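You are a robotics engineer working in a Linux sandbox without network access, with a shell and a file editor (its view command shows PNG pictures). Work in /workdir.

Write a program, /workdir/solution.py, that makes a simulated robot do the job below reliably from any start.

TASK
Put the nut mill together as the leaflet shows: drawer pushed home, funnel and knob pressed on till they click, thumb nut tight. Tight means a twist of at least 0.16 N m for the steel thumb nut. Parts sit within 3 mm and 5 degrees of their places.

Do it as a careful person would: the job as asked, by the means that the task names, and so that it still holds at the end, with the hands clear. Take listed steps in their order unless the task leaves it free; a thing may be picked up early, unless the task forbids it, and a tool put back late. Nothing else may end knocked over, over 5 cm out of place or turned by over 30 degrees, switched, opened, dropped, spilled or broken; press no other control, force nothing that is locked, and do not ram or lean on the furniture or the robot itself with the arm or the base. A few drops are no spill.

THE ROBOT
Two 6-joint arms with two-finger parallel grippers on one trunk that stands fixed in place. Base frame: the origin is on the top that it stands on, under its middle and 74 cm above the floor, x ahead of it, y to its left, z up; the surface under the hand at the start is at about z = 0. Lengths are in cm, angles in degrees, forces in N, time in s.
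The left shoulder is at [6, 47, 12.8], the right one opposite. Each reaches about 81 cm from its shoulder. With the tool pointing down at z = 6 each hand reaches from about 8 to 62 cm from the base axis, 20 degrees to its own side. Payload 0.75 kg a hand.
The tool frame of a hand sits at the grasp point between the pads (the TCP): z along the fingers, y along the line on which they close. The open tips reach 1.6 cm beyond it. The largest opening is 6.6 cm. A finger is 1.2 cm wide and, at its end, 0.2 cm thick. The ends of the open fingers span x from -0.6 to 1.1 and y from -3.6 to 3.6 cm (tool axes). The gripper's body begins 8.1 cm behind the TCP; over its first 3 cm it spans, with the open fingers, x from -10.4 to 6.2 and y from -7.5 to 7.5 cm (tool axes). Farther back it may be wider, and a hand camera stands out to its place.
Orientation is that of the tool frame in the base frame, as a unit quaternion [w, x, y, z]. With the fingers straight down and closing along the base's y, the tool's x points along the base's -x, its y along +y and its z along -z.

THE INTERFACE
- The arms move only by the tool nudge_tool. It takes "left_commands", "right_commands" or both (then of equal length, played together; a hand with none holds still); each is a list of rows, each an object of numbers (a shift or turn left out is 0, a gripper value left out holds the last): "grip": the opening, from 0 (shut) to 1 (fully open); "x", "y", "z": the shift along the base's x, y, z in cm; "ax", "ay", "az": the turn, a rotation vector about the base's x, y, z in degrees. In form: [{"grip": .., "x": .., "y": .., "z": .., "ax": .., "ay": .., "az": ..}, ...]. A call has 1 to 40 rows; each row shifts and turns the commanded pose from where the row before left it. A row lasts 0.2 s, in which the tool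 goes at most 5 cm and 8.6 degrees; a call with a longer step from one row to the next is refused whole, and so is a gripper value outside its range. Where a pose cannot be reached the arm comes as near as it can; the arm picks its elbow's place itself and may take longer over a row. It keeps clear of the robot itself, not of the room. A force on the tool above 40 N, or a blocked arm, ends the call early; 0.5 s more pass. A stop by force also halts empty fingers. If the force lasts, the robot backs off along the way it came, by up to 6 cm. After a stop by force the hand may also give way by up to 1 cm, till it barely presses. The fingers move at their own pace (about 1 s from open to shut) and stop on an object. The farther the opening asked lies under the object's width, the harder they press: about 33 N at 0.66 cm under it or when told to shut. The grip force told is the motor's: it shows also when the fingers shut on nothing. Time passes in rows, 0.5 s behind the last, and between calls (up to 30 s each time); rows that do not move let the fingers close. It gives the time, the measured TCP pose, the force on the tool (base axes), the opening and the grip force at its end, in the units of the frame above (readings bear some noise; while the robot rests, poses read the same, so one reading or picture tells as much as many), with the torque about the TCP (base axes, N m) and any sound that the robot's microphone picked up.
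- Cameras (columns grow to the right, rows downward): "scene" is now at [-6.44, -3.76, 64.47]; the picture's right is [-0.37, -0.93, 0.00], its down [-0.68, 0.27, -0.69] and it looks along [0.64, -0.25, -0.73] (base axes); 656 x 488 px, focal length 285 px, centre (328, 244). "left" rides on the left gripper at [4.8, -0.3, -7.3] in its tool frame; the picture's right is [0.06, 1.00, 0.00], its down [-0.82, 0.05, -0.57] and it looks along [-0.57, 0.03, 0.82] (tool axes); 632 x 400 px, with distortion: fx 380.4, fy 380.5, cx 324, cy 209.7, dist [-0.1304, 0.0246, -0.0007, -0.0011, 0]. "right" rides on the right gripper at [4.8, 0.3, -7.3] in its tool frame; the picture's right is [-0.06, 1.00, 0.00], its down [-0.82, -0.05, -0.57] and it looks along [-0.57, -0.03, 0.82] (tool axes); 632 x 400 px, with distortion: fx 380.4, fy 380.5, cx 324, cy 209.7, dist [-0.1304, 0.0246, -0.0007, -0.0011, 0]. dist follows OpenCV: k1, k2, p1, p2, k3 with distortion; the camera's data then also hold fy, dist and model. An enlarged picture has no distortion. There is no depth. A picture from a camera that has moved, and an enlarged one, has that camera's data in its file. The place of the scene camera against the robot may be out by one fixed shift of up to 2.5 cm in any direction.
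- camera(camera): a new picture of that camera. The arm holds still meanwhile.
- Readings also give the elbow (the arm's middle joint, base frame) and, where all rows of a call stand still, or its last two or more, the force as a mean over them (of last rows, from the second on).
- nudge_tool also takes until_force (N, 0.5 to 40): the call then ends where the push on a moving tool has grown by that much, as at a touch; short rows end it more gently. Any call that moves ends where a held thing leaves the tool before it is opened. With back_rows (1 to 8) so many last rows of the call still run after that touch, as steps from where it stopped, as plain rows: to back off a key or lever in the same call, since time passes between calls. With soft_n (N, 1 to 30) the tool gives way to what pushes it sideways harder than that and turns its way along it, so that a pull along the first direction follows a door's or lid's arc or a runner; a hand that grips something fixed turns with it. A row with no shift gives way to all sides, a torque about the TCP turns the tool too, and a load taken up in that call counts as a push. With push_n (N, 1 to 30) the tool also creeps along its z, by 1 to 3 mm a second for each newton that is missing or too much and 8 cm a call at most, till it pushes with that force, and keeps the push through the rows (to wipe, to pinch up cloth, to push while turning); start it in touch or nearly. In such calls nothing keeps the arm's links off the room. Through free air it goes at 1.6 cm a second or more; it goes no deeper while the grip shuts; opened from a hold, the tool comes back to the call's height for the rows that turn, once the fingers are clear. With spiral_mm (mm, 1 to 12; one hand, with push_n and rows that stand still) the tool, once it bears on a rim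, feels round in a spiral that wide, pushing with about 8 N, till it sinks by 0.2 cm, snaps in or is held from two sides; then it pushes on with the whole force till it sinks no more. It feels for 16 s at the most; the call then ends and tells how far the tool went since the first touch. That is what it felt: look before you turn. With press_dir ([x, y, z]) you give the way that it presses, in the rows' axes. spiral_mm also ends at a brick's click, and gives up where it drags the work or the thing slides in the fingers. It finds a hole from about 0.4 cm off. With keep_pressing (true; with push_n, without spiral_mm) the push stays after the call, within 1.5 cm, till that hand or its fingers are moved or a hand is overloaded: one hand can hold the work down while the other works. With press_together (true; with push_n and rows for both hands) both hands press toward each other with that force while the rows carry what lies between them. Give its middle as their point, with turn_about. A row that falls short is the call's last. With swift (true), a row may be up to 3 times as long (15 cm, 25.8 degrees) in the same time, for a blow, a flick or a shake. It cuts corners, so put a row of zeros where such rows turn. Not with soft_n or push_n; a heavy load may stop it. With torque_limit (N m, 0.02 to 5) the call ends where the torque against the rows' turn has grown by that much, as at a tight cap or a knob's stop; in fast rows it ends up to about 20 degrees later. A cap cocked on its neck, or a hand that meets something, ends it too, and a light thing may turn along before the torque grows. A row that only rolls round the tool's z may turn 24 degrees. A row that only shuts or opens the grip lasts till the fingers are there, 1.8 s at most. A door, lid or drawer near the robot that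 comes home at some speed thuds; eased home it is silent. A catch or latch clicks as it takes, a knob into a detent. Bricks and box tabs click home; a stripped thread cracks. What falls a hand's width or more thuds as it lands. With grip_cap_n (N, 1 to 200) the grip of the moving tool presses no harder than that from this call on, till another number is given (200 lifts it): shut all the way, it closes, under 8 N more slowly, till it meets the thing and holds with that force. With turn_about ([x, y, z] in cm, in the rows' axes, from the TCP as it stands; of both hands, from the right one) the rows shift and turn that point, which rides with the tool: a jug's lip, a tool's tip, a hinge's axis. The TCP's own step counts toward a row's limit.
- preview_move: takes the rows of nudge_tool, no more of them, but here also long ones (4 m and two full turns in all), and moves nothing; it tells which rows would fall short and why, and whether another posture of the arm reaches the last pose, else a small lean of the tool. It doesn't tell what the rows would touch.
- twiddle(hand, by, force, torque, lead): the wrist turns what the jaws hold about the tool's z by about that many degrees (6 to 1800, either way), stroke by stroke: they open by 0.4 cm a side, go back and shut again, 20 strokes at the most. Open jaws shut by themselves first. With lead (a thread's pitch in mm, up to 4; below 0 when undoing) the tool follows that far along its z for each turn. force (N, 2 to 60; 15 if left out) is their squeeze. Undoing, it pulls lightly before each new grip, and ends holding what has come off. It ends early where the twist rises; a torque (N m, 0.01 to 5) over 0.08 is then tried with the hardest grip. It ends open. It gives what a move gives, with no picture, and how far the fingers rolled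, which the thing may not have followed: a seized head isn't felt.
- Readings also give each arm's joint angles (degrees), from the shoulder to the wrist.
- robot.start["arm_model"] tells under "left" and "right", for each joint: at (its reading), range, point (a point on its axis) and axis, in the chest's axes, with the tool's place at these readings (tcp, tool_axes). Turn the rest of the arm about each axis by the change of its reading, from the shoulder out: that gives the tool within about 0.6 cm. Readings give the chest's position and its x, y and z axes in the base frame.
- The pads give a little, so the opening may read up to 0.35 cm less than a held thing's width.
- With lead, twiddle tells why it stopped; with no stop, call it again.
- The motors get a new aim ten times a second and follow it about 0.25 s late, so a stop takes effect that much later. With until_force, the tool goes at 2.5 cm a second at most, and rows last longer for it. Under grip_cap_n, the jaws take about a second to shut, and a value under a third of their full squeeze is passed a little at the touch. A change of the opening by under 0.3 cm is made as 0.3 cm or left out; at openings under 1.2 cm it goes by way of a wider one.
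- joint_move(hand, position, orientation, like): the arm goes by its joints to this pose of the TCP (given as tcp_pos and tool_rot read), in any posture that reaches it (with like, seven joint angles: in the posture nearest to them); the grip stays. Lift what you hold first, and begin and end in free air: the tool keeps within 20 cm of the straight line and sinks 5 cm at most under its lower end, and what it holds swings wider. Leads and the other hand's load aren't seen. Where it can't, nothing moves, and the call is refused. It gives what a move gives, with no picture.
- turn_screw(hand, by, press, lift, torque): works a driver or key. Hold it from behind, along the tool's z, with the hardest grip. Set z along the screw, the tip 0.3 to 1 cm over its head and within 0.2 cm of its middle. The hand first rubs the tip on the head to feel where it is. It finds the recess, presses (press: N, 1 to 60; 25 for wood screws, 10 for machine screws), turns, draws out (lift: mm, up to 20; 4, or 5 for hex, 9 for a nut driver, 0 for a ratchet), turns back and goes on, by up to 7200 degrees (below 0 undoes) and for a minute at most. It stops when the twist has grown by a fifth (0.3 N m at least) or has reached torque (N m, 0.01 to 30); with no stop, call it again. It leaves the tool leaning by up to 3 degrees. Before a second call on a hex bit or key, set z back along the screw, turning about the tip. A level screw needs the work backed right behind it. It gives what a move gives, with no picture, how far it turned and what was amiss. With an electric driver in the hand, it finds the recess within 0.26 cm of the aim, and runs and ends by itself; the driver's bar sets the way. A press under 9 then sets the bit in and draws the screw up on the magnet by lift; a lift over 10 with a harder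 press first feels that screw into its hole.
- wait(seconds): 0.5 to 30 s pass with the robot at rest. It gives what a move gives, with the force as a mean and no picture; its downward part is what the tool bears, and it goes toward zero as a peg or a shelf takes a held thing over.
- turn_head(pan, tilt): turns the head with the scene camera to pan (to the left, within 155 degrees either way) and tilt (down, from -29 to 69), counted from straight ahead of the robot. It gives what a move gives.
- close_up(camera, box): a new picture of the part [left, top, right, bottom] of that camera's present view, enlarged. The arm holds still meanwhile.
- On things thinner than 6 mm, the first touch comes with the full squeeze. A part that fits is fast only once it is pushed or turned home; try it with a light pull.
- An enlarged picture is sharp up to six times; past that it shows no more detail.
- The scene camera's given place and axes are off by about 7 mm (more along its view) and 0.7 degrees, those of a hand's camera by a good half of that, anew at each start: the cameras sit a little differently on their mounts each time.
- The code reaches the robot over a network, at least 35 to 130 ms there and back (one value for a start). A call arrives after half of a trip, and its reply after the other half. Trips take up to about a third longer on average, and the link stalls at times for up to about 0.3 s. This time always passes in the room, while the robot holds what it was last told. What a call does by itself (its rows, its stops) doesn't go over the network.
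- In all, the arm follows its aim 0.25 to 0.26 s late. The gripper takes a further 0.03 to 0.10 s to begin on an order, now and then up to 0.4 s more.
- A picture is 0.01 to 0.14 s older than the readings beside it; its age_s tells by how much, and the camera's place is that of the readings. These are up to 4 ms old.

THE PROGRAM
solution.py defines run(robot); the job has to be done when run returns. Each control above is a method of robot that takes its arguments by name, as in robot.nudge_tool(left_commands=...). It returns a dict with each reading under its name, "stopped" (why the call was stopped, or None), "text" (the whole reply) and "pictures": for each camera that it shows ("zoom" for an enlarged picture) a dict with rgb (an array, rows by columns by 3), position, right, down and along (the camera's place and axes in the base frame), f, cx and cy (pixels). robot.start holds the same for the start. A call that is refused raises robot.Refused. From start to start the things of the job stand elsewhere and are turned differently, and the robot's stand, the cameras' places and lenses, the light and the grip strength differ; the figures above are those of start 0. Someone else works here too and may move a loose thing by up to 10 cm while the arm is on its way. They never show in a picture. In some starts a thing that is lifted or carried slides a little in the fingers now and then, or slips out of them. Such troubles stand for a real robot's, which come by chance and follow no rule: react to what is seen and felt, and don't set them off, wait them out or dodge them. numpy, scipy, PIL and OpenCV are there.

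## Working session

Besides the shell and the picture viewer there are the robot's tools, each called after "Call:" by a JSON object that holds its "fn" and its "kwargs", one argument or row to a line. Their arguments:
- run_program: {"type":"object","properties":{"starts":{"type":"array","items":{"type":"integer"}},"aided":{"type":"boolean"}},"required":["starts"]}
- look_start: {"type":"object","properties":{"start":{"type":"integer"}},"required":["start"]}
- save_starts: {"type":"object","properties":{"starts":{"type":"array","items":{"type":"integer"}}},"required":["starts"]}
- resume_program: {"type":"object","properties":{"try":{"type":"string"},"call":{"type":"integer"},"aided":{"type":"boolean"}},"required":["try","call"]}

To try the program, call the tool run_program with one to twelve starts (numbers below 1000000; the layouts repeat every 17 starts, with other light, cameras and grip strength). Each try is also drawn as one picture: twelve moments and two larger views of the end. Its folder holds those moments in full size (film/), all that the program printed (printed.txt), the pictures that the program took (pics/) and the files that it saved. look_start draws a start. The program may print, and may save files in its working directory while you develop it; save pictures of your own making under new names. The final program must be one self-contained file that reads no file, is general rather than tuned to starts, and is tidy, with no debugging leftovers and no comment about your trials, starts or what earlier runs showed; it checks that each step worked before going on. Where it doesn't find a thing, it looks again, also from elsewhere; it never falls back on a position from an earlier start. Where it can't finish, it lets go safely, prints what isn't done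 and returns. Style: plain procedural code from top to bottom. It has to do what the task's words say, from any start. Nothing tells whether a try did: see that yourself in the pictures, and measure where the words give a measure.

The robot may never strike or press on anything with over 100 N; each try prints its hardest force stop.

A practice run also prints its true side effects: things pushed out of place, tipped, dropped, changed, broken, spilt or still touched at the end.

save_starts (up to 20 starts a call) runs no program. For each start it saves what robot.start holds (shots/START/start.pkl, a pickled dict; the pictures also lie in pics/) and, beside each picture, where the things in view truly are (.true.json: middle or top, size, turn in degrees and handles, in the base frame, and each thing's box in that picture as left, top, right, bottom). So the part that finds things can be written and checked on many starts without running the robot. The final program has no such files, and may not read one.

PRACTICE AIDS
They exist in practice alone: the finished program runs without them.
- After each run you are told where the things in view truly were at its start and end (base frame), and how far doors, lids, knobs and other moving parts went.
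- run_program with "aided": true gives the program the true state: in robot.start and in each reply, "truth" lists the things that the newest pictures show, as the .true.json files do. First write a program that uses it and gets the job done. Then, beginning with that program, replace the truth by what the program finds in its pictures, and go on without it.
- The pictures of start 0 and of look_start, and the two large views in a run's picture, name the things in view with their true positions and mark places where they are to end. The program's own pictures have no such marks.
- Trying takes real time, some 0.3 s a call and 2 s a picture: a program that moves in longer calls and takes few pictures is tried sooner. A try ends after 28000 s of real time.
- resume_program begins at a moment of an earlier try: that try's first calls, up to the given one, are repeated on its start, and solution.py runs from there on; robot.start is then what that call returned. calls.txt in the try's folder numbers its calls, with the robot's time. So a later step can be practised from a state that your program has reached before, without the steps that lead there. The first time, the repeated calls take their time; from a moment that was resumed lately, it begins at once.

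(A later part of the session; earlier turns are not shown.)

```bash
cd /workdir && cat src/h_*
```

```text
# ---------------------------------------------------------------- choosing a hold

HOVER = 6.0
DOWN = np.array([0, 0, -1.0])


def turned_seats(job, name):
    """The poses in which a part is in its place."""
    seat = job.mill @ SEATS[name]
    if name == 'crank' and 'cone' in job.fitted:
        seat = seat @ turn(z=wrap(heading(job.place['cone']) - heading(seat), 90))
    if name == 'knob' and 'crank' in job.fitted:
        seat = job.place['crank'] @ PIN
    return [seat @ turn(z=yaw) for yaw in range(0, 360, PERIOD[name] or 20)]


def nearest_seat(job, name, pose):
    return min(turned_seats(job, name), key=lambda seat: abs(wrap(heading(seat) - heading(pose))))


def short_of_seat(job, name, pose=None):
    """How far out along its way in a part sits on the mill; None if it is elsewhere."""
    pose = job.place[name] if pose is None else pose
    x, y, z = moved(inverse(turned_seats(job, name)[0]), pose[:3, 3])
    if name == 'drawer':
        return -x if -10 < x < 1 and np.hypot(y, z) < 0.8 else None
    return z if np.hypot(x, y) < 0.7 and -1 < z < ENTRY[name] + 0.1 else None


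def way_in(name, seat):
    """The poses through which a part is led, from above to where it is let go."""
    if name == 'drawer':
        return [seat @ shift(-13, 0, 3), seat @ shift(-11.6, 0, 0.1), seat @ shift(-5.5, 0, 0.1)]
    heights = ENTRY[name] + (3.5 if name == 'knob' else 2.0), ENTRY[name], 2.7 if name == 'bush' else 0.0
    return [seat @ shift(z=height) for height in heights]


def strain(arm, poses, width, points, least):
    """How awkward these poses of the tool are; infinite if one is barred."""
    hulls, worst = hand_hulls(width, arm.job.margin), 0.0
    for pose in poses:
        angles = angles_for(arm, pose)
        room = clearance(arm, angles, hulls, points, low=True)
        if room < least:
            return np.inf
        spare = np.minimum(angles - JOINT_LOW, JOINT_HIGH - angles)
        worst = max(worst, 2 * np.exp(-spare / 8).sum() + abs(angles[5]) / 150 + 3 * max(0.0, 1 - room))
    return worst


def pick_strain(arm, pose, grasp, points, least=0.3):
    """How awkward it is to take a part so, counting against it holds like those that have failed."""
    at = pose @ grasp.pose
    cost = strain(arm, [at, at @ shift(z=-2.5), shift(z=4) @ at], grasp.opening, points, least)
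    if np.isinf(cost):
        return cost
    cost += 2 * sum(pose_gap(at, failed) < 3.5 for failed in arm.failed)
    return cost + strain(arm, [at @ shift(z=-HOVER)], FULL_OPENING, points, 2.5 * least) / 2


def best_seat(arm, name, grip, width, least=0.0):
    """The least strain of fitting a part that sits so in the hand, and the seat for that."""
    points = obstacles(arm.job, without=name)
    return min(((strain(arm, [pose @ inverse(grip) for pose in way_in(name, seat)], width, points, least), seat)
                for seat in turned_seats(arm.job, name)), key=lambda item: item[0])


def fitting_grasp(job, name, pose):
    """The best hold in which the right hand can take a part from this pose and fit it, or None."""
    arm, best, least = job.right, None, np.inf
    points = np.vstack([obstacles(job, without=name), moved(pose, POINTS[name])])
    options = [(grasp.cost + pick_strain(arm, pose, grasp, points), grasp) for grasp in grasps(name, True)]
    for cost, grasp in sorted(options, key=lambda item: item[0]):
        if cost >= least or (best is not None and not PERIOD[name] and name != 'funnel'):
            break
        cost += best_seat(arm, name, inverse(grasp.pose), grasp.width)[0]
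        if cost < least:
            best, least = grasp, cost
    return best


def free_spots(job, name, angle):
    """Poses on bare table for a part that leans so, in a list for each spot; the handy and roomy spots first."""
    front = -15 if name == 'drawer' or 'drawer' in job.fitted else -28
    lane = moved(job.mill, table_grid((front, -8), (8, 9), 2.0).reshape(-1, 3))
    others = np.vstack([obstacles(job, without=name), job.specks, lane,
                        *(moved(pose, POINTS[other]).mean(0) for other, pose in job.place.items() if other != name)])
    others = np.unique(np.round(others[:, :2] * 2), axis=0) / 2
    rest, yaws, spots = resting(name, angle), range(0, 360, 30), []
    half = moved(rest, POINTS[name]).max(0)[:2]
    for x, y in itertools.product(range(6, 46, 3), range(-48, 15, 3)):
        near = others[np.linalg.norm(others - (x, y), axis=1) < np.hypot(*half) + 5] - (x, y)
        rooms = [np.linalg.norm((np.abs(near @ turn(z=yaw)[:2, :2]) - half).clip(0), axis=1).min(initial=5) for yaw in yaws]
        poses = [standing(x, y, yaw) @ rest for yaw, room in zip(yaws, rooms) if room > max(2.0, np.median(rooms) - 1.5)]
        if poses:
            spots.append((np.hypot(x - 15, y + 8) / 12 - np.median(rooms), poses))
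    return [poses for _, poses in sorted(spots, key=lambda spot: spot[0])]


def set_down_leans(name, pose):
    """The leans at which a part that was taken from this pose may be put down, the best first."""
    return (SELF_RIGHTING.get(name, 0), TIPPED[name][0]) if is_tipped(pose) else (0,)


def rolled_to(spot, hold):
    """A spot at which a round part leans, with the part rolled so that the hand in this hold is on its upper side."""
    down, along = -spot[2, :2], hold[:2, 2]
    return spot @ turn(z=np.degrees(np.arctan2(*down[::-1]) - np.arctan2(*along[::-1])) * (lean(spot) > 1))


def is_handy(job, name, spot):
    """Whether the right hand can fit a part from this spot or, if it lies there, can swing it up."""
    if not is_tipped(spot) or name not in WAISTS:
        return fitting_grasp(job, name, spot if is_tipped(spot) else upright(spot)) is not None
    points = obstacles(job, without=name)
    return any(pick_strain(job.right, spot, grasp, points) < 3
               for grasp in carrying_grasps(name, spot) if grasp.pose[2, 2] < -0.6)


def plan_relay(job, name):
    """An arm, a hold and a free spot by which a part can be brought to where it is handy; or None."""
    pose, others = job.place[name], obstacles(job, without=name)
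    points = np.vstack([others, moved(pose, POINTS[name])])
    options = [(grasp.cost + pick_strain(arm, pose, grasp, points) + (arm is job.left), arm, grasp)
               for arm in (job.right, job.left) if arm.sightings for grasp in carrying_grasps(name, pose)]
    options = sorted((option for option in options if np.isfinite(option[0])), key=lambda option: option[0])
    for angle in set_down_leans(name, pose):
        spots = free_spots(job, name, angle)[:40]
        for _, arm, grasp in options[:12] + options[12::4]:
            for poses in spots:
                choices = [rolled_to(spot, grasp.pose) for spot in poses]
                costs = [pick_strain(arm, spot, grasp, others) for spot in choices]
                for index in np.argsort(costs)[:3]:
                    if costs[index] < 4 and is_handy(job, name, choices[index]):
                        return arm, grasp, choices[index]
    return None


# ---------------------------------------------------------------- taking and putting down

def look_closely(arm, name):
    """Refine a part's pose with the hand's camera."""
    job, pose = arm.job, arm.job.place[name]
    view = hand_view(arm, padded(moved(pose, POINTS[name]), 1.8))
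    view.blockers += things_in_sight(job, without=name)
    fit = fit_near(view, name, pose, 1.5, sink=0.25)
    if (job.upset or fit.support < 0.7) and short_of_seat(job, name) is None:
        spot = *moved(pose, POINTS[name]).mean(0)[:2], underside(name, pose)
        other = fit_any_way(job, view, name, spot, 1.5 + np.ptp(POINTS[name]) / 2)
        fit = other if other.merit > 1.1 * fit.merit else fit
    if fit.support < 0.5:
        job.mirages[name].append(job.place.pop(name)[:2, 3])
        raise Trouble(f'the {name} is not where it was')
    job.place[name] = spun(view, name, fit).pose


def fit_in_hand(view, name, grip):
    """The best fit of a held part; one that has slid in the fingers has to show clearly better."""
    shape, pads, expected = SHAPES[name], view.tool @ PADS, view.tool @ grip
    spin = 4.0 if name in ('ring', 'cone') else 0.5
    roll = 0.4 if name in ('drawer', 'crank') else 1.0
    fit = best_fit((fit_shape([view], shape, expected, [0.3, 0.04, 0.15, roll, 3.0, spin], reaches, pads)
                    for reaches in ((6, 4, 3), (12, 8, 5, 3), (24, 16, 10, 6, 4, 3))), by='score')
    if fit.support > 0.85 and fit.score > 0.5:
        return fit
    slides = [shift(z=-0.3), shift(z=0.4), shift(z=0.9), shift(0.4), shift(-0.4), turn(x=5 * roll), turn(x=-5 * roll),
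              *(turn(y=pitch) for pitch in (-18, -7, 7, 18))]
    slid = best_fit((fit_shape([view], shape, expected, [0.5, 0.1, 0.5, 4 * roll ** 2, 8, spin + 1.5], (20, 14, 10, 6, 4, 3),
                               pads, pads @ slide @ inverse(pads) @ expected) for slide in slides), by='score')
    return slid if slid.score > (1.0 if slid.support > fit.support + 0.1 else 1.12) * fit.score else fit


def measure_grip(arm):
    """Measure how the part sits between the fingers."""
    name = arm.held
    view = hand_view(arm, padded(moved(tool(arm) @ arm.grip, POINTS[name]), 1.0))
    view.blockers += things_in_sight(arm.job)
    fit = fit_in_hand(view, name, arm.grip)
    if opening(arm) < 0.5 * arm.grasp.width - 0.3 or (name == 'funnel' and fit.support < 0.4):
        arm.held = None
        raise Trouble(f'the {name} is not in the hand')
    if fit.support > 0.45:
        arm.grip = inverse(view.tool) @ spun(view, name, fit).pose
    return fit


def squared_up(grip, grasp, name):
    """A part's pose in the hand once the closing fingers have centred and aligned it."""
    x, _, z, _, pitch, spin = numbers(inverse(PADS) @ grip @ grasp.pose @ PADS)
    return PADS @ motion([x, 0, z, 0, pitch, spin * (name in ('ring', 'cone'))]) @ inverse(grasp.closed @ PADS)


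def close_on(arm, name, grasp):
    """Go to a part, look at it and close the fingers on it in this hold."""
    job = arm.job
    stand_back(other_arm(arm))
    planned, arm.fitting = job.place[name] @ grasp.pose, False
    travel(arm, planned @ shift(z=-HOVER))
    if opening(arm) < FULL_OPENING - 0.3:
        set_opening(arm, FULL_OPENING)
    arm.failed.append(planned)
    look_closely(arm, name)
    arm.failed.pop()
    pose = shift(z=max(0.0, -underside(name, job.place[name]))) @ job.place[name]
    if pose_gap(planned, pose @ grasp.pose) > 2.5 or np.isinf(pick_strain(arm, pose, grasp, obstacles(job), 0.05)):
        raise Surprise(f'the {name} needs another hold')
    goal = job.place[name] @ grasp.pose
    arm.failed.append(goal)
    set_opening(arm, grasp.opening)
    glide(arm, goal @ shift(z=-grasp.approach))
    settle(arm, goal @ shift(z=0.3 - grasp.approach), aside=0.15, height=0.3, tries=4)
    if not advance(arm, goal @ shift(z=-0.2), goal[:3, 2], 0.8):
        raise Trouble(f'the fingers met something on their way to the {name}')
    settle(arm, goal, aside=0.1, height=0.15)
    set_opening(arm, 0.0, grip_cap_n=200)
    arm.held, arm.grasp, arm.taken_from = name, grasp, job.place.pop(name)
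    job.mirages[name].clear()
    arm.grip = squared_up(inverse(tool(arm)) @ arm.taken_from, grasp, name)


def take(arm, name, grasp):
    """Take a part in this hold and lift it clear."""
    lift = 7.0 if short_of_seat(arm.job, name) is None else max(7.0, ENTRY[name] + 1.5)
    close_on(arm, name, grasp)
    glide(arm, shift(z=lift) @ tool(arm))
    measure_grip(arm)
    arm.failed.pop()


def carrying(arm, pose):
    """The tool's pose that has the held part at this pose."""
    return pose @ inverse(arm.grip)


def let_go(arm, distance):
    """Open the fingers and draw them off the part."""
    name, pose = arm.held, tool(arm) @ arm.grip
    arm.job.place[name], arm.held = pose, None
    set_opening(arm, min(opening(arm) + 1.2, FULL_OPENING))
    back_off(arm, distance)


def back_off(arm, distance):
    glide(arm, tool(arm) @ shift(z=-distance), step=1.0)


def put_down(arm, wanted=None):
    """Put what the hand holds down on the wanted spot or, failing that, on the next handy one."""
    name, points = arm.held, obstacles(arm.job)

    def awkward(spot):
        return strain(arm, [carrying(arm, shift(z=z) @ spot) for z in (0.3, 4)] + [carrying(arm, spot) @ shift(z=-5)],
                      opening(arm) + 1.2, points, 0.2)

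    if wanted is None:
        measure_grip(arm)
    spots = (poses for angle in set_down_leans(name, arm.taken_from) for poses in free_spots(arm.job, name, angle))
    for poses in itertools.chain([] if wanted is None else [[wanted]], spots):
        spot = min((rolled_to(each, inverse(arm.grip)) for each in poses), key=awkward)
        if awkward(spot) < 4:
            travel(arm, carrying(arm, shift(z=4) @ spot))
            measure_grip(arm)
        if awkward(spot) < 4:
            if advance(arm, carrying(arm, shift(z=1.0) @ spot), DOWN, 1.0):
                advance(arm, carrying(arm, spot), DOWN, 0.3)
            if (tool(arm) @ arm.grip - spot)[2, 3] < 0.75:
                let_go(arm, arm.grasp.approach + 2)
                arm.job.place[name] = spot if is_tipped(spot) else upright(arm.job.place[name])
                return
            glide(arm, shift(z=5) @ tool(arm))
            arm.job.specks = np.vstack([arm.job.specks, moved(spot, POINTS[name])])
    raise Trouble(f'there is no free spot for the {name}')


def relay(job, name):
    """Bring a part to a free spot within easy reach of the right hand, with less margin where room is scarce."""
    try:
        for job.margin in MARGINS:
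            plan = plan_relay(job, name)
            if plan is not None:
                arm, grasp, spot = plan
                take(arm, name, grasp)
                put_down(arm, spot)
                return True
        return False
    finally:
        job.margin = MARGINS[0]
```

```bash
cd /workdir && cat src/i_* src/j_*
```

```text
# ---------------------------------------------------------------- fitting the parts

NUT_TWIST, NUT_TWIST_LEAST = 0.36, 0.27
THREAD_PITCH = 0.125
PECKS = [[(0, 0, 0), (0, 0, 0)]] + [[(*moved(turn(z=angle), (radius, 0, 0))[:2], yaw)
                                     for angle, yaw in zip(range(first, 360, 90), (twist, -twist) * 2)]
                                    for radius, first, twist in ((0.09, 0, 1.5), (0.16, 45, 3), (0.24, 0, 0))]
SEAT_PLAY = {'drawer': [0.4, 0.15, 0.03, 0, 0, 1], 'ring': [0.08, 0.08, 0.3, 2, 2, 5],
             'cone': [0.05, 0.05, 0.3, 0.5, 0.5, 10], 'crank': [0.08, 0.08, 0.2, 1.5, 1.5, 10],
             'knob': [0.4, 0.4, 0.3, 2, 2, 0]}


def look_at_mill(job, name, least):
    """With the hands out of the way, see how far short of its place a part sits; None if it is not on the mill."""
    stand_back(job.right)
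    stand_back(job.left)
    view = mill_view(job)
    if not follow_mill(job, view, 7.0):
        raise Trouble('the mill is not where it was')
    if name == 'knob':
        view.blockers = things_in_sight(job, without='crank')
        refit_crank(job, view, job.place['crank'], [0.05, 0.05, 0.03, 0.5, 0.7, 10])
    view.blockers = things_in_sight(job, without=name)
    seat = nearest_seat(job, name, job.place.get(name, job.mill))
    if name == 'drawer':
        guesses = [seat @ shift(-out) for out in np.arange(0, 9.5, 0.5)]
    else:
        yaws = {'ring': (0, -30, 30, 60, 90, 120), 'cone': (0, -20, 20, 45), 'crank': (0, -8, 8)}.get(name, (0,))
        guesses = [seat @ shift(z=height) @ turn(z=yaw) @ (DROOP if name == 'crank' else np.eye(4))
                   for height in np.arange(0, ENTRY[name], 0.4) for yaw in yaws]
    play = SEAT_PLAY.get(name, [0.08, 0.08, 0.3, 2, 2, 0])
    fits = []
    for guess in guesses:
        fits.append(fit_shape([view], SHAPES[name], guess, play, (7, 4, 3)))
        if fits[-1].support > 0.85:
            break
    fit = best_fit(fits)
    if fit.support < least:
        return None
    job.place[name] = fit.pose
    return short_of_seat(job, name)


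def refit_crank(job, view, about, slack):
    """Measure the crank anew, as it turns freely and hangs a little."""
    crank = job.place['crank']
    fit = best_fit(fit_shape([view], SHAPES['crank'], crank, slack, (12, 8, 5, 3), about, crank @ turn(z=yaw))
                   for yaw in np.array([0, -0.6, 0.6, -1.2, 1.2]) * slack[5])
    if fit.support > 0.5:
        job.place['crank'] = fit.pose
    return fit


def aim_at_seat(arm):
    """Bring the held part over its way in, look at both it and the mill, and choose the seat."""
    job, name = arm.job, arm.held
    cost, seat = best_seat(arm, name, arm.grip, opening(arm), least=-0.5)
    if np.isinf(cost):
        put_down(arm)
        raise Trouble(f'the {name} cannot be fitted as it sits in the hand')
    travel(arm, carrying(arm, way_in(name, seat)[0]))
    measure_grip(arm)
    view = hand_view(arm)
    view.blockers.append((SHAPES[name], view.tool @ arm.grip))
    if name == 'knob':
        view.blockers += things_in_sight(job, without='crank')
        found = refit_crank(job, view, seat, [0.4, 0.4, 0.06, 0.5, 0.5, 3]).support > 0.5
    elif name == 'drawer':
        mill = job.mill
        found = follow_mill(job, mill_view(job), 3.0)
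        move_mill(job, job.mill if pose_gap(mill, job.mill) > 0.15 else mill)
    else:
        found = follow_mill(job, view, seat[2, 3] + GATE[name])
    if not found:
        raise Trouble('the mill is not where it was')
    return nearest_seat(job, name, seat)


def height_over(arm, seat):
    return (inverse(seat) @ tool(arm) @ arm.grip)[2, 3]


def peck(arm, line):
    """Try to lead the held part into its fit along the axis of this pose."""
    name, way = arm.held, -line[:3, 2]
    gate = GATE[name]
    if not advance(arm, carrying(arm, line @ shift(z=gate + 0.35)), way, 0.25):
        return False
    settle(arm, carrying(arm, line @ shift(z=gate + 0.3)), arm.grip[:3, 3], aside=0.07)
    advance(arm, carrying(arm, line @ shift(z=gate - 0.55)), way, 0.2, loose=0.04)
    if height_over(arm, line) > gate - 0.27:
        return False
    for yaw in (0, 3, -3, 6, -6) if name in ('ring', 'crank') else (0,):
        advance(arm, carrying(arm, way_in(name, line)[-1] @ turn(z=yaw)), way, 0.6 if gate > 1.5 else 0.25, loose=0.12,
                ease=0.0 if name == 'nut' else 0.6)
        if height_over(arm, line) < ENTERED[name]:
            return True
    return False


def lead_on(arm):
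    """Lead the held part down over the shaft, collar or pin, feeling about where it meets a rim."""
    name = arm.held
    for pecks in PECKS:
        seat = aim_at_seat(arm)
        glide(arm, carrying(arm, seat @ shift(z=ENTRY[name] + 1.3)))
        advance(arm, carrying(arm, seat @ shift(z=GATE[name] + 1.2)), -seat[:3, 2], 1.0)
        for x, y, yaw in pecks:
            if peck(arm, seat @ standing(x, y, yaw * bool(PERIOD[name]))):
                return
            glide(arm, shift(z=max(0.8, GATE[name] + 0.8 - height_over(arm, seat))) @ tool(arm), 0.5)
        glide(arm, shift(z=ENTRY[name] + 2 - height_over(arm, seat)) @ tool(arm), 1.0)
    put_down(arm)
    raise Trouble(f'the {name} does not go on')


def lead_drawer_in(arm):
    """Put the drawer's back end into the mill and slide it half way in."""
    for asides in ((0, 0.15, -0.15), (0, 0.3, -0.3)):
        seat = aim_at_seat(arm)
        way, (_, level, inside) = seat[:3, 0], way_in('drawer', seat)
        glide(arm, carrying(arm, level @ shift(-0.6, 0, 0.3)))
        for aside in asides:
            settle(arm, carrying(arm, level @ shift(0.9, aside, 0)), moved(arm.grip, (10, 0, 1)), aside=0.07, height=0.15)
            if advance(arm, carrying(arm, level @ shift(2.6, aside, 0)), way, 0.4):
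                advance(arm, carrying(arm, inside), way, 0.6, loose=0.05)
                return
            glide(arm, carrying(arm, level), step=0.4)
        glide(arm, carrying(arm, level @ shift(-1.4, 0, 2)))
    put_down(arm)
    raise Trouble('the drawer does not go into the mill')


def put_on(arm):
    """Put the held part on the mill and take the hand off it."""
    job, name = arm.job, arm.held
    job.clicks = 0
    if name == 'drawer':
        lead_drawer_in(arm)
        return let_go(arm, 4.5)
    lead_on(arm)
    if name == 'nut':
        roll_wrist(arm, 150, 10, torque_limit=0.15)
    let_go(arm, max(4.0, SHAFT_TOP + 2 - moved(tool(arm), (0, 0, TIP))[2]))


def push_pose(job, point, direction, width, yaws, tilts):
    """The best pose of the right hand that has its fingertips at a point and leans toward a direction."""
    arm, points = job.right, obstacles(job, without='drawer')
    poses = [shift(*point) @ turn(z=direction + yaw) @ turn(y=180 - tilt * np.cos(np.radians(yaw)))
             @ shift(-PAD_MIDDLE, 0, -TIP) for yaw in yaws for tilt in tilts]
    return min(poses, key=lambda pose: strain(arm, [pose @ shift(z=-1), pose @ shift(z=-HOVER)], width, points, -0.3))


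def push_drawer(arm, out):
    """Ease the drawer home with the fingertips on either side of its knob."""
    job, seat = arm.job, arm.job.mill @ SEATS['drawer']
    way = seat[:3, 0]
    home = push_pose(job, moved(seat, (-1.3, 0, 2.2)), heading(seat), 4.8, (0, 180), (35,))
    travel(arm, shift(z=4) @ shift(*-(out + 1.5) * way) @ home)
    set_opening(arm, 4.8)
    glide(arm, shift(*-(out + 1.5) * way) @ home)
    settle(arm, shift(*-(out + 0.8) * way) @ home, aside=0.15)
    advance(arm, shift(*-0.8 * way) @ home, way, 0.6, loose=0.1)
    advance(arm, shift(*0.7 * way) @ home, way, 0.2, loose=0.35)
    job.place['drawer'] = seat
    glide(arm, shift(*-2.5 * way) @ tool(arm))
    back_off(arm, 5)


def press_on(arm, name, stride):
    """Press the funnel by its inner shoulder, or the knob by its top, harder by `stride` till it clicks."""
    job = arm.job
    height, width, above = (3.35, 5.3, 11) if name == 'funnel' else (3.1, 0.6, 4)
    pose = push_pose(job, moved(turned_seats(job, name)[0], (0, 0, height)), 0, width, range(0, 360, 15), (0,))
    travel(arm, shift(z=above) @ pose)
    set_opening(arm, width)
    glide(arm, shift(z=2) @ pose)
    settle(arm, shift(z=1.4) @ pose, aside=0.1, height=0.2, tries=5)
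    advance(arm, shift(z=-1) @ pose, DOWN, 0.3, loose=0.1, ease=0.0)
    for _ in range(int(4 / stride)):
        deeper = shift(z=tool(arm)[2, 3] - pose[2, 3] - stride) @ pose
        if job.clicks or not glide(arm, deeper, may_stop=True):
            break
    glide(arm, shift(z=above + 2) @ pose)


def roll_wrist(arm, angle, step, **options):
    """Turn only the last joint, to this angle; False if the twist rose on the way."""
    start = angles_now(arm)
    rolls = np.linspace(start[5], angle, 2 + int(abs(angle - start[5]) / step))[1:]
    return play_rows(arm, [np.r_[start[:5], roll] for roll in rolls], may_stop=True, **options)


def over_nut(arm, yaw, height):
    return standing(*arm.job.mill[:2, 3], yaw, height + 0.3 + TIP) @ turn(x=180)


def regrip_nut(arm, height, roll, squeeze):
    """Open, wind the wrist back and take the nut anew, with the tool's axis on the shaft."""
    set_opening(arm, 4.0)
    roll_wrist(arm, roll, 22)
    settle(arm, over_nut(arm, heading(tool(arm)), height), aside=0.09, tries=6)
    set_opening(arm, 0.0, grip_cap_n=squeeze)
    if not 2.5 < opening(arm) < 3.3:
        raise Trouble('the nut is not between the fingers')


def twist_till_tight(arm):
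    """Turn on in small steps; True once the twist has reached its mark, False if the nut just runs."""
    twist = most = 0.0
    for _ in range(20):
        roll_wrist(arm, angles_now(arm)[5] + 1.5, 2)
        last, twist = twist, arm.job.reply[arm.hand + '_moment'][2]
        most = max(most, min(last, twist))
        if most >= NUT_TWIST:
            break
    return most >= NUT_TWIST_LEAST


def tighten_nut(arm):
    """Run the nut down in long light strokes, then tighten it with the full grip."""
    job, lowest = arm.job, SEATS['nut'][2, 3]
    height = max(lowest, job.place['nut'][2, 3])
    yaw = min(range(0, 360, 20), key=lambda each: abs(angles_for(arm, over_nut(arm, each, height))[5] + 120))
    travel(arm, over_nut(arm, yaw, height + 4))
    set_opening(arm, FULL_OPENING)
    if not follow_mill(job, hand_view(arm), height):
        raise Trouble('the mill is not where it was')
    advance(arm, over_nut(arm, yaw, height + 0.2), DOWN, 1.0)
    for _ in range(12):
        regrip_nut(arm, height, -150, 15)
        if height > lowest + 0.6:
            glide(arm, shift(z=-0.4) @ tool(arm))
        running = roll_wrist(arm, 150, 10, torque_limit=0.1)
        height = max(lowest, height - THREAD_PITCH * (angles_now(arm)[5] + 150) / 360)
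        if not running:
            regrip_nut(arm, height, -30, 200)
            if twist_till_tight(arm):
                set_opening(arm, 4.2)
                return back_off(arm, 4)
    raise Trouble('the nut does not come tight')


def point_crank(job):
    """Turn the crank by its knob to point as the leaflet shows."""
    arm, knob = job.right, job.place['knob']
    miss = wrap(heading(job.mill @ SEATS['crank']) - heading(job.place['crank']))
    if abs(miss) > 1.3:
        points = obstacles(job)
        close_on(arm, 'knob', min(grasps('knob', True), key=lambda grasp: pick_strain(arm, knob, grasp, points)))
        start = tool(arm)
        for yaw in np.linspace(0, miss, 2 + int(abs(miss) / 6))[1:]:
            swing = job.mill @ turn(z=yaw) @ inverse(job.mill)
            glide(arm, swing @ start, step=0.4)
        settle(arm, swing @ start, aside=0.1, tries=5)
        job.place['crank'] = swing @ job.place['crank']
        let_go(arm, 4.0)


# ---------------------------------------------------------------- the job

NEARLY_HOME = {'drawer': 9.5, 'funnel': 0.9, 'nut': 1.1, 'knob': 0.8}


def rise(arm):
    """Get a hand out of whatever it was doing, and back to its side."""
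    job = arm.job
    if arm.held is not None and short_of_seat(job, arm.held, tool(arm) @ arm.grip) is not None:
        let_go(arm, 4.0)
    elif arm.held is None and pose_gap(tool(arm), pose_at(arm, REST)) > 2:
        if job.reply[arm.hand + '_grip_force'] > 2:
            set_opening(arm, opening(arm) + 1.2)
        back_off(arm, np.clip(24 - tool(arm)[2, 3], 0, 5))
    path, low = [angles_now(arm)], tool(arm)[2, 3]
    for height in (min(low + 4, 29), min(low + 8, 29), 29):
        path += joint_line(arm, path[-1], raised(arm, path[-1], height), 1.5)
    play_rows(arm, path)
    stand_back(arm)


def get_ready(job):
    """Find the mill and the things around it, and calibrate both arms and the scene camera on the mill."""
    for arm in (job.left, job.right):
        rise(arm)
    job.place = {}
    find_mill(job)
    survey(job, parts=False)
    calibrate_arm(job.right, 9)
    stand_back(job.right)
    align_scene_camera(job)
    survey(job)
    try:
        calibrate_arm(job.left, 6)
    except Trouble as trouble:
        print(f'Going on with one hand: {trouble}.')
        job.left.sightings = []
    search(job, list(SEATS))


def in_drawers_way(job, name):
    x, y, z = moved(inverse(job.mill) @ job.place[name], POINTS[name]).T
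    return np.any((z > 1.1) & (-23 - z / 2 < x) & (x < -5) & (np.abs(y) < 6.5 + z / 4))


def shut_in_later(job, name):
    """Whether a part lies near the mill, where those that go on before it will keep the right hand from it."""
    now, order = job.place, list(SEATS)
    if np.linalg.norm((now[name] - job.mill)[:2, 3]) > 20:
        return False
    job.place = now | {other: job.mill @ SEATS[other] for other in order[:order.index(name)]}
    barred = fitting_grasp(job, name, now[name]) is None
    job.place = now
    return barred


def clear_the_way(job, name):
    """Move the loose parts that this one would run into, and those that the growing mill would shut in."""
    for other in SEATS:
        if other != name and other not in job.fitted:
            if name == 'funnel' and other not in job.place:
                search(job, [other])
            if other in job.place and name == 'drawer' and in_drawers_way(job, other):
                if not relay(job, other):
                    raise Trouble(f'the {other} lies in the way of the drawer')
            elif other in job.place and shut_in_later(job, other):
                relay(job, other)


def fetch(job, name):
    """Get a part into the right hand, in a hold in which it can be fitted."""
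    if name not in job.place:
        search(job, [name])
    clear_the_way(job, name)
    for _ in range(4):
        grasp = fitting_grasp(job, name, job.place[name])
        if grasp is not None:
            take(job.right, name, grasp)
            job.right.fitting = True
            return
        if not relay(job, name):
            break
    raise Trouble(f'the {name} is out of reach')


def finish(job, name, short):
    """Push, press or screw home a part that is on the mill; how far short of its place it then is."""
    arm = job.right
    if name == 'drawer':
        push_drawer(arm, short)
    elif name == 'nut':
        tighten_nut(arm)
    elif name in ('funnel', 'knob') and not job.clicks:
        for stride in (0.3, 0.8, 1.3):
            press_on(arm, name, stride)
            if job.clicks:
                break
        else:
            job.doubts.append(f'the {name} was not heard to click')
    elif name != 'knob':
        return short
    if name == 'knob':
        look_at_mill(job, name, 0.4)
        point_crank(job)
    return look_at_mill(job, name, 0.4)


def mount(job, name):
    """Bring a part to its place from wherever it is."""
    arm = job.right
    for hand in (job.left, arm):
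        if hand.held is not None and not hand.fitting:
            put_down(hand)
    short = short_of_seat(job, name) if name in job.place else None
    if short is None or short > NEARLY_HOME.get(name, 0.3):
        if arm.held is None:
            fetch(job, name)
        put_on(arm)
        short = look_at_mill(job, name, 0.4)
    if short is not None and short <= NEARLY_HOME.get(name, 0.3):
        short = finish(job, name, short)
    if short is None or abs(short) > 0.3:
        raise Trouble(f'the {name} is not in its place')
    job.fitted.append(name)


def take_stock(job, name):
    """After a mishap, get the hands clear and see where everything is."""
    job.upset = True
    for arm in (job.right, job.left):
        rise(arm)
        if arm.held is not None:
            measure_grip(arm)
    refind_mill(job)
    if job.right.held != name and look_at_mill(job, name, 0.65) is None:
        if name in job.place and short_of_seat(job, name) is not None:
            del job.place[name]
    survey(job)


def assemble(job):
    for _ in range(3):
        try:
            get_ready(job)
            break
        except Trouble as trouble:
            print(f'Looking again: {trouble}.')
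    else:
        raise Trouble('the robot could not get its bearings')
    for name in SEATS:
        upset = False
        for _ in range(10):
            try:
                if upset:
                    take_stock(job, name)
                mount(job, name)
                break
            except Trouble as trouble:
                print(f'Trying again: {trouble}.')
                upset = not isinstance(trouble, Surprise)
        else:
            raise Trouble(f'the {name} could not be put in its place')


def leave_off(job):
    """Put down whatever is still held and take both hands away."""
    for arm in (job.right, job.left):
        try:
            rise(arm)
            if arm.held is not None:
                put_down(arm)
                stand_back(arm)
        except Trouble as trouble:
            print(f'The {arm.hand} hand is not clear: {trouble}.')


def run(robot):
    job = SimpleNamespace(robot=robot, reply=robot.start, mill=shift(200), scene_fix=np.eye(4), overview=None,
                          place={}, fitted=[], clutter=ROBOT_POINTS, specks=ROBOT_POINTS, mirages=defaultdict(list),
                          margin=MARGINS[0], clicks=0, upset=False, doubts=[])
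    job.left, job.right = make_arm(job, 'left'), make_arm(job, 'right')
    try:
        assemble(job)
    except Trouble as trouble:
        job.doubts.append(f'{trouble}; not fitted: ' + ', '.join(name for name in SEATS if name not in job.fitted))
        leave_off(job)
    print('Not done: ' + '; '.join(job.doubts) + '.' if job.doubts else 'The nut mill is assembled.')
```

```bash
cd /workdir && cat dev/hooks.py dev/debug.py dev/e13.py dev/sm.sh dev/sub.py dev/t19.py
```

```text
def wrap_fn(name,after=None,before=None):
    f=globals()[name]
    def g(*a,**k):
        if before: before(*a,**k)
        r=f(*a,**k)
        if after: after(r,*a,**k)
        return r
    globals()[name]=g
def f2(v): return ' '.join('%.2f'%x for x in np.ravel(v))
def rel(name):
    t=DBG.truth.get(name)
    if t is None: return None
    m=truth_pose(DBG.truth['mill']); return f2(numbers(inverse(upright(SEATS[name],SEATS[name][2,3]))@inverse(m)@truth_pose(t))[[0,1,2,5]]),t['tilt']
def _near(f,view,name,pose,radius,yaws=None,sink=0):
    if radius!=1.5: return
    if f.pose is None: return log('fit_near',name,'none')
    log('fit_near',name,round(f.support,2),f.count,f2(numbers(inverse(pose)@f.pose)[[0,1,2,5]]),'o',overlay(view,[(SHAPES[name],f.pose)],name)); save_view(view,name=name,pose=pose,kind='near')
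wrap_fn('fit_near',_near)
def _grip0(arm): DBG.grip=arm.grip
def _grip(f,arm):
    v=DBG.views[-1]; P=PADS
    log('grip',arm.held,'w',opening(arm),round(f.support,2),f.count,f2(numbers(inverse(P)@inverse(v.tool)@f.pose@inverse(DBG.grip)@P)),'o',overlay(v,[(SHAPES[arm.held],f.pose)],'grip '+arm.held)); save_view(v,name=arm.held,grip=DBG.grip,kind='grip',w=opening(arm))
wrap_fn('measure_grip',_grip,_grip0)
def _glide(r,arm,goal,*a,**k):
    if DBG.verbose: log('  g',f2(moved(tool(arm),(0,0,TIP))-moved(goal,(0,0,TIP))),'z %.2f'%moved(tool(arm),(0,0,TIP))[2],'F',' '.join('%.0f'%x for x in force(arm)),'w',opening(arm))
def _adv(r,arm,goal,way,step,**k): log(' advance',r,DBG.calls-DBG.a0,f2((tool(arm)-goal)[:3,3]),'F',f2(force(arm)),'part z %.2f'%(tool(arm)@arm.grip)[2,3] if arm.held else '')
def _adv0(*a,**k): DBG.a0=DBG.calls
wrap_fn('advance',_adv,_adv0)
def _fm0(job,view,h): DBG.m0=job.mill
def _fm(ok,job,view,h):
    b=view.blockers; view.blockers=b+things_in_sight(job)[1:]; f=fit_shape([view],mill_shape(job),job.mill,[.01,.01,.01,0,0,.01],(3,))
    log('mill',view.camera,ok,round(f.support,2),f.count,f2(numbers(inverse(DBG.m0)@job.mill)[[0,1,5]]),'o',overlay(view,[(mill_shape(job),job.mill)],'mill')); view.blockers=b
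    if not ok: save_view(view,name='mill',pose=job.mill,kind='mill',place=dict(job.place),fitted=list(job.fitted))
wrap_fn('follow_mill',_fm,_fm0)
DBG.verbose=False
wrap_fn('glide',_glide)
def _s0(*a,**k): DBG.s0=DBG.calls
def _settle(r,arm,goal,point=(0,0,TIP),**k): log(' settle',r,DBG.calls-DBG.s0,f2(moved(tool(arm),point)-moved(goal,point)))
wrap_fn('settle',_settle,_s0)
def _v(x):
    def f(*a,**k): DBG.verbose=x
    return f
for n in ('lead_on','press_on','lead_drawer_in'): wrap_fn(n,_v(False),_v(True))
wrap_fn('take',None,lambda arm,name,g:log('take',arm.hand,name,'cost',g.cost,np.round(angles_for(arm,arm.job.place[name]@g.pose))))
wrap_fn('plan_relay',lambda r,job,name:log('relay',name,r[0].hand,f2(r[2][:2,3]),round(heading(r[2])),'margin',job.margin) if r else log('NOWAY relay',name,job.margin))
def _rw(r,arm,angle,step,**k):
    if step!=22: log(' roll',r,round(angles_now(arm)[5]),arm.job.reply['right_moment'][2],f2(moved(inverse(arm.job.mill),tool(arm)[:3,3])),'F',f2(force(arm)),opening(arm))
wrap_fn('roll_wrist',_rw)
wrap_fn('peck',lambda r,arm,line:log('peck',arm.held,r,'%.2f'%height_over(arm,line)))
def _rc(f,job,view,about,slack):
    log('crank',view.camera,round(f.support,2),f.count,f2(numbers(inverse(job.mill@SEATS['crank'])@f.pose)),'o',overlay(view,[(SHAPES['crank'],f.pose)],'crank'))
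wrap_fn('refit_crank',_rc)
def _lm(r,job,name,least):
    v=DBG.views[-1]; p=job.place.get(name,job.mill@SEATS[name]); f=fit_shape([v],SHAPES[name],p,[.01,.01,.01,0,0,.01],(3,)); save_view(v,name=name,pose=p,kind='seat',mill=job.mill,place=dict(job.place))
    log('SEAT',name,r if r is None else round(r,2),'sup',round(f.support,2),f2(numbers(inverse(job.mill@SEATS[name])@p)),'true',rel(name),'o',overlay(v,[(SHAPES[name],p)],name))
wrap_fn('look_at_mill',_lm)
DBG.t0=_time.time()
def _m0(job,name): dump_job(job,name); log('=====',name,'t',job.reply['time'],round(_time.time()-DBG.t0))
wrap_fn('mount',None,_m0)
wrap_fn('calibrate_arm',lambda r,arm,count:log('cal',arm.hand,len(arm.sightings),f2(arm.unknowns)))
_assemble=assemble
def assemble(job):
    if not RESUME: return _assemble(job)
    global get_ready,mount
    old=load_job(job.robot); vars(job).update(vars(old)); job.left.job=job.right.job=job; job.reply={**job.reply,**job.robot.start}
    get_ready=lambda job:None; m=mount
    mount=lambda job,name: None if name in job.fitted else m(job,name)
    _assemble(job)
_make_arm=make_arm
def make_arm(job,hand): return None if RESUME else _make_arm(job,hand)

def _sp(f,job,view,name,patch):
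    DBG.sp.append('%s %.2f'%(name,f.support)); 
    if view.id not in DBG.saved: DBG.saved.add(view.id); save_view(view,name='',kind='spot',patch=patch,place=dict(job.place),mill=job.mill)
    if f.support>.5: DBG.sp[-1]+='@%d(%.0f,%.0f)'%(view.id,*f.pose[:2,3])
DBG.sp=[]; DBG.saved=set()
wrap_fn('spot_part',_sp)
def _sps0(job,view,look): DBG.sp=[]; DBG.before=set(job.place); DBG.c0=_time.process_time(); save_view(view,name='',kind='wide',place=dict(job.place),mill=job.mill)
def _sps(r,job,view,look):
    log('spot',view.camera,view.id,'cpu %.0f'%(_time.process_time()-DBG.c0),[s for s in DBG.sp if '@' in s],'missing',missing_parts(job),'o',overlay(view,[(SHAPES[n],p) for n,p in job.place.items()],'spot'))
    if 'mill' in DBG.truth:
        fix=job.mill@inverse(truth_pose(DBG.truth['mill']))
        for n in set(job.place)-DBG.before:
            if n in DBG.truth:
                e=numbers(inverse(fix@truth_pose(DBG.truth[n]))@job.place[n]); e[5]=wrap(e[5],PERIOD[n] or 1e-3)
                if np.hypot(*e[:2])>.6 or abs(e[5])>4: log('OFF',n,f2(e))
wrap_fn('spot_parts',_sps,_sps0)
def _mc(r,job):
    v=job.overview; im=v.rgb[...,::-1].astype(np.uint8).copy()
    for p,u in zip(job.clutter,pixels(v,job.clutter)): cv2.circle(im,tuple(np.round(u).astype(int).tolist()),1,(0,int(max(0,255-p[2]*12)),255),-1)
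    DBG.n+=1; cv2.imwrite('o%03d.jpg'%DBG.n,im); log('clutter',len(job.clutter),'o',DBG.n); save_view(v,name='',kind='over',place=dict(job.place),mill=job.mill)
wrap_fn('map_clutter',_mc)
def _cp(r,arm,goal):
    if r is None: log('NOWAY',arm.hand,f2(angles_now(arm)),'->',f2(goal)); dump_job(arm.job,'noway')
wrap_fn('clear_path',_cp)


# ======== development hooks (not part of the final program)
import pickle, time as _time
np.set_printoptions(precision=3, suppress=True, linewidth=220)
NAMES={'red mill body':'mill','wooden mill drawer':'drawer','toothed ring':'ring','brass bush':'bush','grinding cone':'cone','iron crank':'crank','black washer':'washer','cream feed funnel':'funnel','wooden crank knob':'knob','steel thumb nut':'nut'}
DBG=SimpleNamespace(n=0,calls=0,truth={},job=None,views=[])
def truth_pose(t):
    n=NAMES[t['name']]; z=t['foot_top_z'][0]
    if n=='mill': return standing(*t['centre'][:2],t['yaw']+90,z)@shift(3.9)
    if n=='drawer': return standing(*t['centre'][:2],t['yaw']+90,z)@shift(-3.6)
    return standing(*t['centre'][:2],t['yaw'],z)@shift(-4.05*(n=='crank'))
def note_truth(reply):
    for t in reply.get('truth') or []:
        if t['name'] in NAMES:
            n=NAMES[t['name']]; o=DBG.truth.get(n); j=DBG.job
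            if o and j and np.linalg.norm(np.subtract(o['centre'],t['centre']))>.45 and n not in (j.left.held,j.right.held) and not (n in j.place and np.linalg.norm(j.place[n][:3,3]-truth_pose(t)[:3,3])<1.5):
                log('MOVED',n,o['centre'],t['centre'],'tilt',t['tilt'])
            DBG.truth[n]=t
def log(*a):
    with open('log.txt','a') as f: print('[%d]'%DBG.calls,*a,file=f)
_call=call
def call(job,control,**k):
    DBG.job=job; r=_call(job,control,**k); DBG.calls+=1; note_truth(r)
    with open('calls.pkl','ab') as f: pickle.dump((control,k,{a:b for a,b in r.items() if a not in ('pictures','truth')}),f)
    extra=[l for l in r['text'].split('\n') if l and not l.startswith(('time:','left_','right_','chest','head pan','right joints','left joints','stops so far'))]
    if (extra and control not in ('camera','close_up')) or r['stopped']: log(control,'TEXT',r['stopped'],extra)
    return r
_photograph=photograph
def photograph(job,camera,box=None):
    v=_photograph(job,camera,box); v.id=DBG.calls; v.camera=camera; v.given=v.pose.copy(); DBG.views.append(v); DBG.views[:]=DBG.views[-3:]
    return v
def overlay(view,items,tag):
    im=np.clip(255*(view.rgb/255)**.75,0,255).astype(np.uint8)
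    for shape,pose in items:
        e=visible_edges(view,shape,pose,gap=4)
        if len(e.point)<1: continue
        find_edges(e,3); m,t=misfit(e,e.spots,1.0)
        for u,mm,tt in zip(e.spots,m,t):
            x,y=np.round(u).astype(int); im[y:y+2,x:x+2]=(0,255,0) if abs(mm)<1.5 and tt>.02 else (255,0,255)
    DBG.n+=1; cv2.putText(im,'%d [%d] %s'%(DBG.n,view.id,tag),(3,16),0,.55,(255,255,0),1)
    cv2.imwrite('o%03d.jpg'%DBG.n,im[...,::-1]); return DBG.n
def save_view(view,**k):
    d={a:b for a,b in vars(view).items() if a not in ('soft','rgb','free')}; d['rgb']=view.rgb.astype(np.uint8); d['free']=view.free.astype(np.uint8)
    import zlib; open('v%04d.pkz'%view.id,'wb').write(zlib.compress(pickle.dumps({**k,'view':d,'truth':DBG.truth}),1))
run2=run
def print(*a,file=None):
    import builtins
    if file is None: log('PRINT',*a)
    else: builtins.print(*a,file=file)
def run(robot):
    try: note_truth(robot.start); run2(robot)
    except BaseException:
        import traceback; t=traceback.format_exc(); log(t[-700:]); import builtins; builtins.print(t[-100:])

def dump_job(job,tag):
    import copy,zlib,base64
    j=copy.copy(job); j.robot=None; j.reply={k:v for k,v in job.reply.items() if k not in ('pictures','truth')}
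    strip=lambda v:SimpleNamespace(**{k:x for k,x in vars(v).items() if k not in ('rgb','soft','free')})
    j.overview=strip(job.overview)
    for h in ('left','right'):
        a=copy.copy(getattr(job,h)); a.job=j; a.lens=strip(a.lens); setattr(j,h,a)
    open('job_%s_%d.txt'%(tag,DBG.calls),'w').write(base64.b64encode(zlib.compress(pickle.dumps((j,DBG.truth,DBG.calls)))).decode())
def load_job(robot):
    import zlib,base64
    job,DBG.truth,DBG.calls=pickle.loads(zlib.decompress(base64.b64decode(RESUME))); job.robot=robot; return job
RESUME=None

import random
def tlog(tag,name,job):
    t=DBG.truth.get(name,{}); p=job.place.get(name)
    fix=job.mill@inverse(truth_pose(DBG.truth['mill']))
    log('EXP',tag,name,'true',f2(moved(fix,t['centre'])),'tilt',t['tilt'],'yaw',t['yaw'],'| est',None if p is None else (f2(moved(p,(POINTS[name].min(0)+POINTS[name].max(0))/2)),round(lean(p))))
def lay_down(job,name,rnd):
    arm=job.right
    if name in ('bush','washer','nut','ring','knob','cone') : 
        if np.hypot(*(job.place[name][:2,3]-(15,-12)))>14: relay(job,name)
    pose=job.place[name]; others=obstacles(job,without=name); points=np.vstack([others,moved(pose,POINTS[name])])
    gs=[g for g in grasps(name,False) if name=='funnel' or g.pose[2,2]>-.8]
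    gs=[g for g in gs if pick_strain(arm,pose,g,points)<3.5]; rnd.shuffle(gs)
    angle={'bush':78,'washer':85,'nut':82,'ring':84,'cone':85}.get(name,TIPPED[name][0])
    spots=free_spots(job,name,angle)[:25]; rnd.shuffle(spots)
    for g in gs[:20]:
        for poses in spots:
            rnd.shuffle(poses)
            for s in poses:
                s=rolled_to(s,g.pose)
                if pick_strain(arm,s,g,others)<3.5:
                    take(arm,name,g); put_down(arm,s); return True
    log('EXP cannot lay',name)
def assemble(job):
    get_ready(job); rnd=random.Random(int(job.mill[0,3]*1e4))
    for name in rnd.sample(['cone','knob','bush','nut','ring','funnel'],6):
        try:
            if name not in job.place: search(job,[name])
            if not lay_down(job,name,rnd): continue
            del job.place[name]; job.upset=True
            survey(job); tlog('spotted',name,job)
        except Trouble as e:
            log('EXP trouble in laying',name,e)
            take_stock(job,'drawer')
            if job.right.held: put_down(job.right)
            if job.left.held: put_down(job.left)
        for k in range(4):
            try:
                if name not in job.place: search(job,[name]); tlog('searched',name,job)
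                if not is_tipped(job.place[name]): break
                if not relay(job,name): log('EXP no relay',name); break
                survey(job); tlog('relayed',name,job)
            except Trouble as e:
                log('EXP trouble',name,e)
                take_stock(job,'drawer')
                if job.right.held: put_down(job.right)
                if job.left.held: put_down(job.left)
#!/bin/bash
# short summary of runs: sm.sh RUN
for d in /workdir/runs/$1*; do echo "--- $(basename $d)"; grep -E "PRINT|OFF|MOVED|NOWAY|TEXT|Error|peck.*False" $d/log.txt | grep -vE "heard: snap'\]|torque grew|MOVED drawer.*3.7\].*3.7\]|MOVED bush.*7.2\]|TEXT stopped.*left the tool|TEXT None.*out of reach" | sed 's/  */ /g; s/the \(right\|left\) arm was stopped: stopped//; s/; the commanded pose is now the measured one//' | cut -c1-150 | uniq -f1 -c | sed 's/^ *1 //'; grep "SEAT knob" $d/log.txt | tail -1 | cut -c1-120; done
def sub(f,a,b):
    f='/workdir/'+f; s=open(f).read(); assert s.count(a)==1,(f,a,s.count(a)); open(f,'w').write(s.replace(a,b))
def span(f,a,b,new):
    f='/workdir/'+f; s=open(f).read(); i=s.index(a); j=s.index(b,i) if b else len(s); open(f,'w').write(s[:i]+new+s[j:])
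exec(open('/workdir/dev/views.py').read())
for run in sorted(sum((glob.glob('/workdir/runs/%s*'%a) for a in sys.argv[1:]),[])):
  done=set()
  for f in sorted(glob.glob(run+'/v*.pkz')):
    v,d=load_view(f)
    if d.kind!='seat' or d.name in done or d.name=='knob': continue
    done.add(d.name); order=list(SEATS); nxt=order[order.index(d.name)+1]
    place=dict(d.place); place.pop(nxt,None); v.blockers=[]; DBGF=[]
    job=SimpleNamespace(mill=d.mill,place=place,fitted=[],left=SimpleNamespace(held=None),right=SimpleNamespace(held=None),upset=True,mirages=defaultdict(list))
    t=time.time(); spot_on_mill(job,v)
    for n,ft in DBGF:
        if ft.pose is not None: print(run[-10:],v.id,n,'%.2f %.2f %.0f'%(ft.support,ft.score,ft.merit),moved(inverse(d.mill),ft.pose[:3,3]),round(lean(ft.pose)),'TAKEN'*(n in job.place),'%.0fs'%(time.time()-t),flush=True)
```

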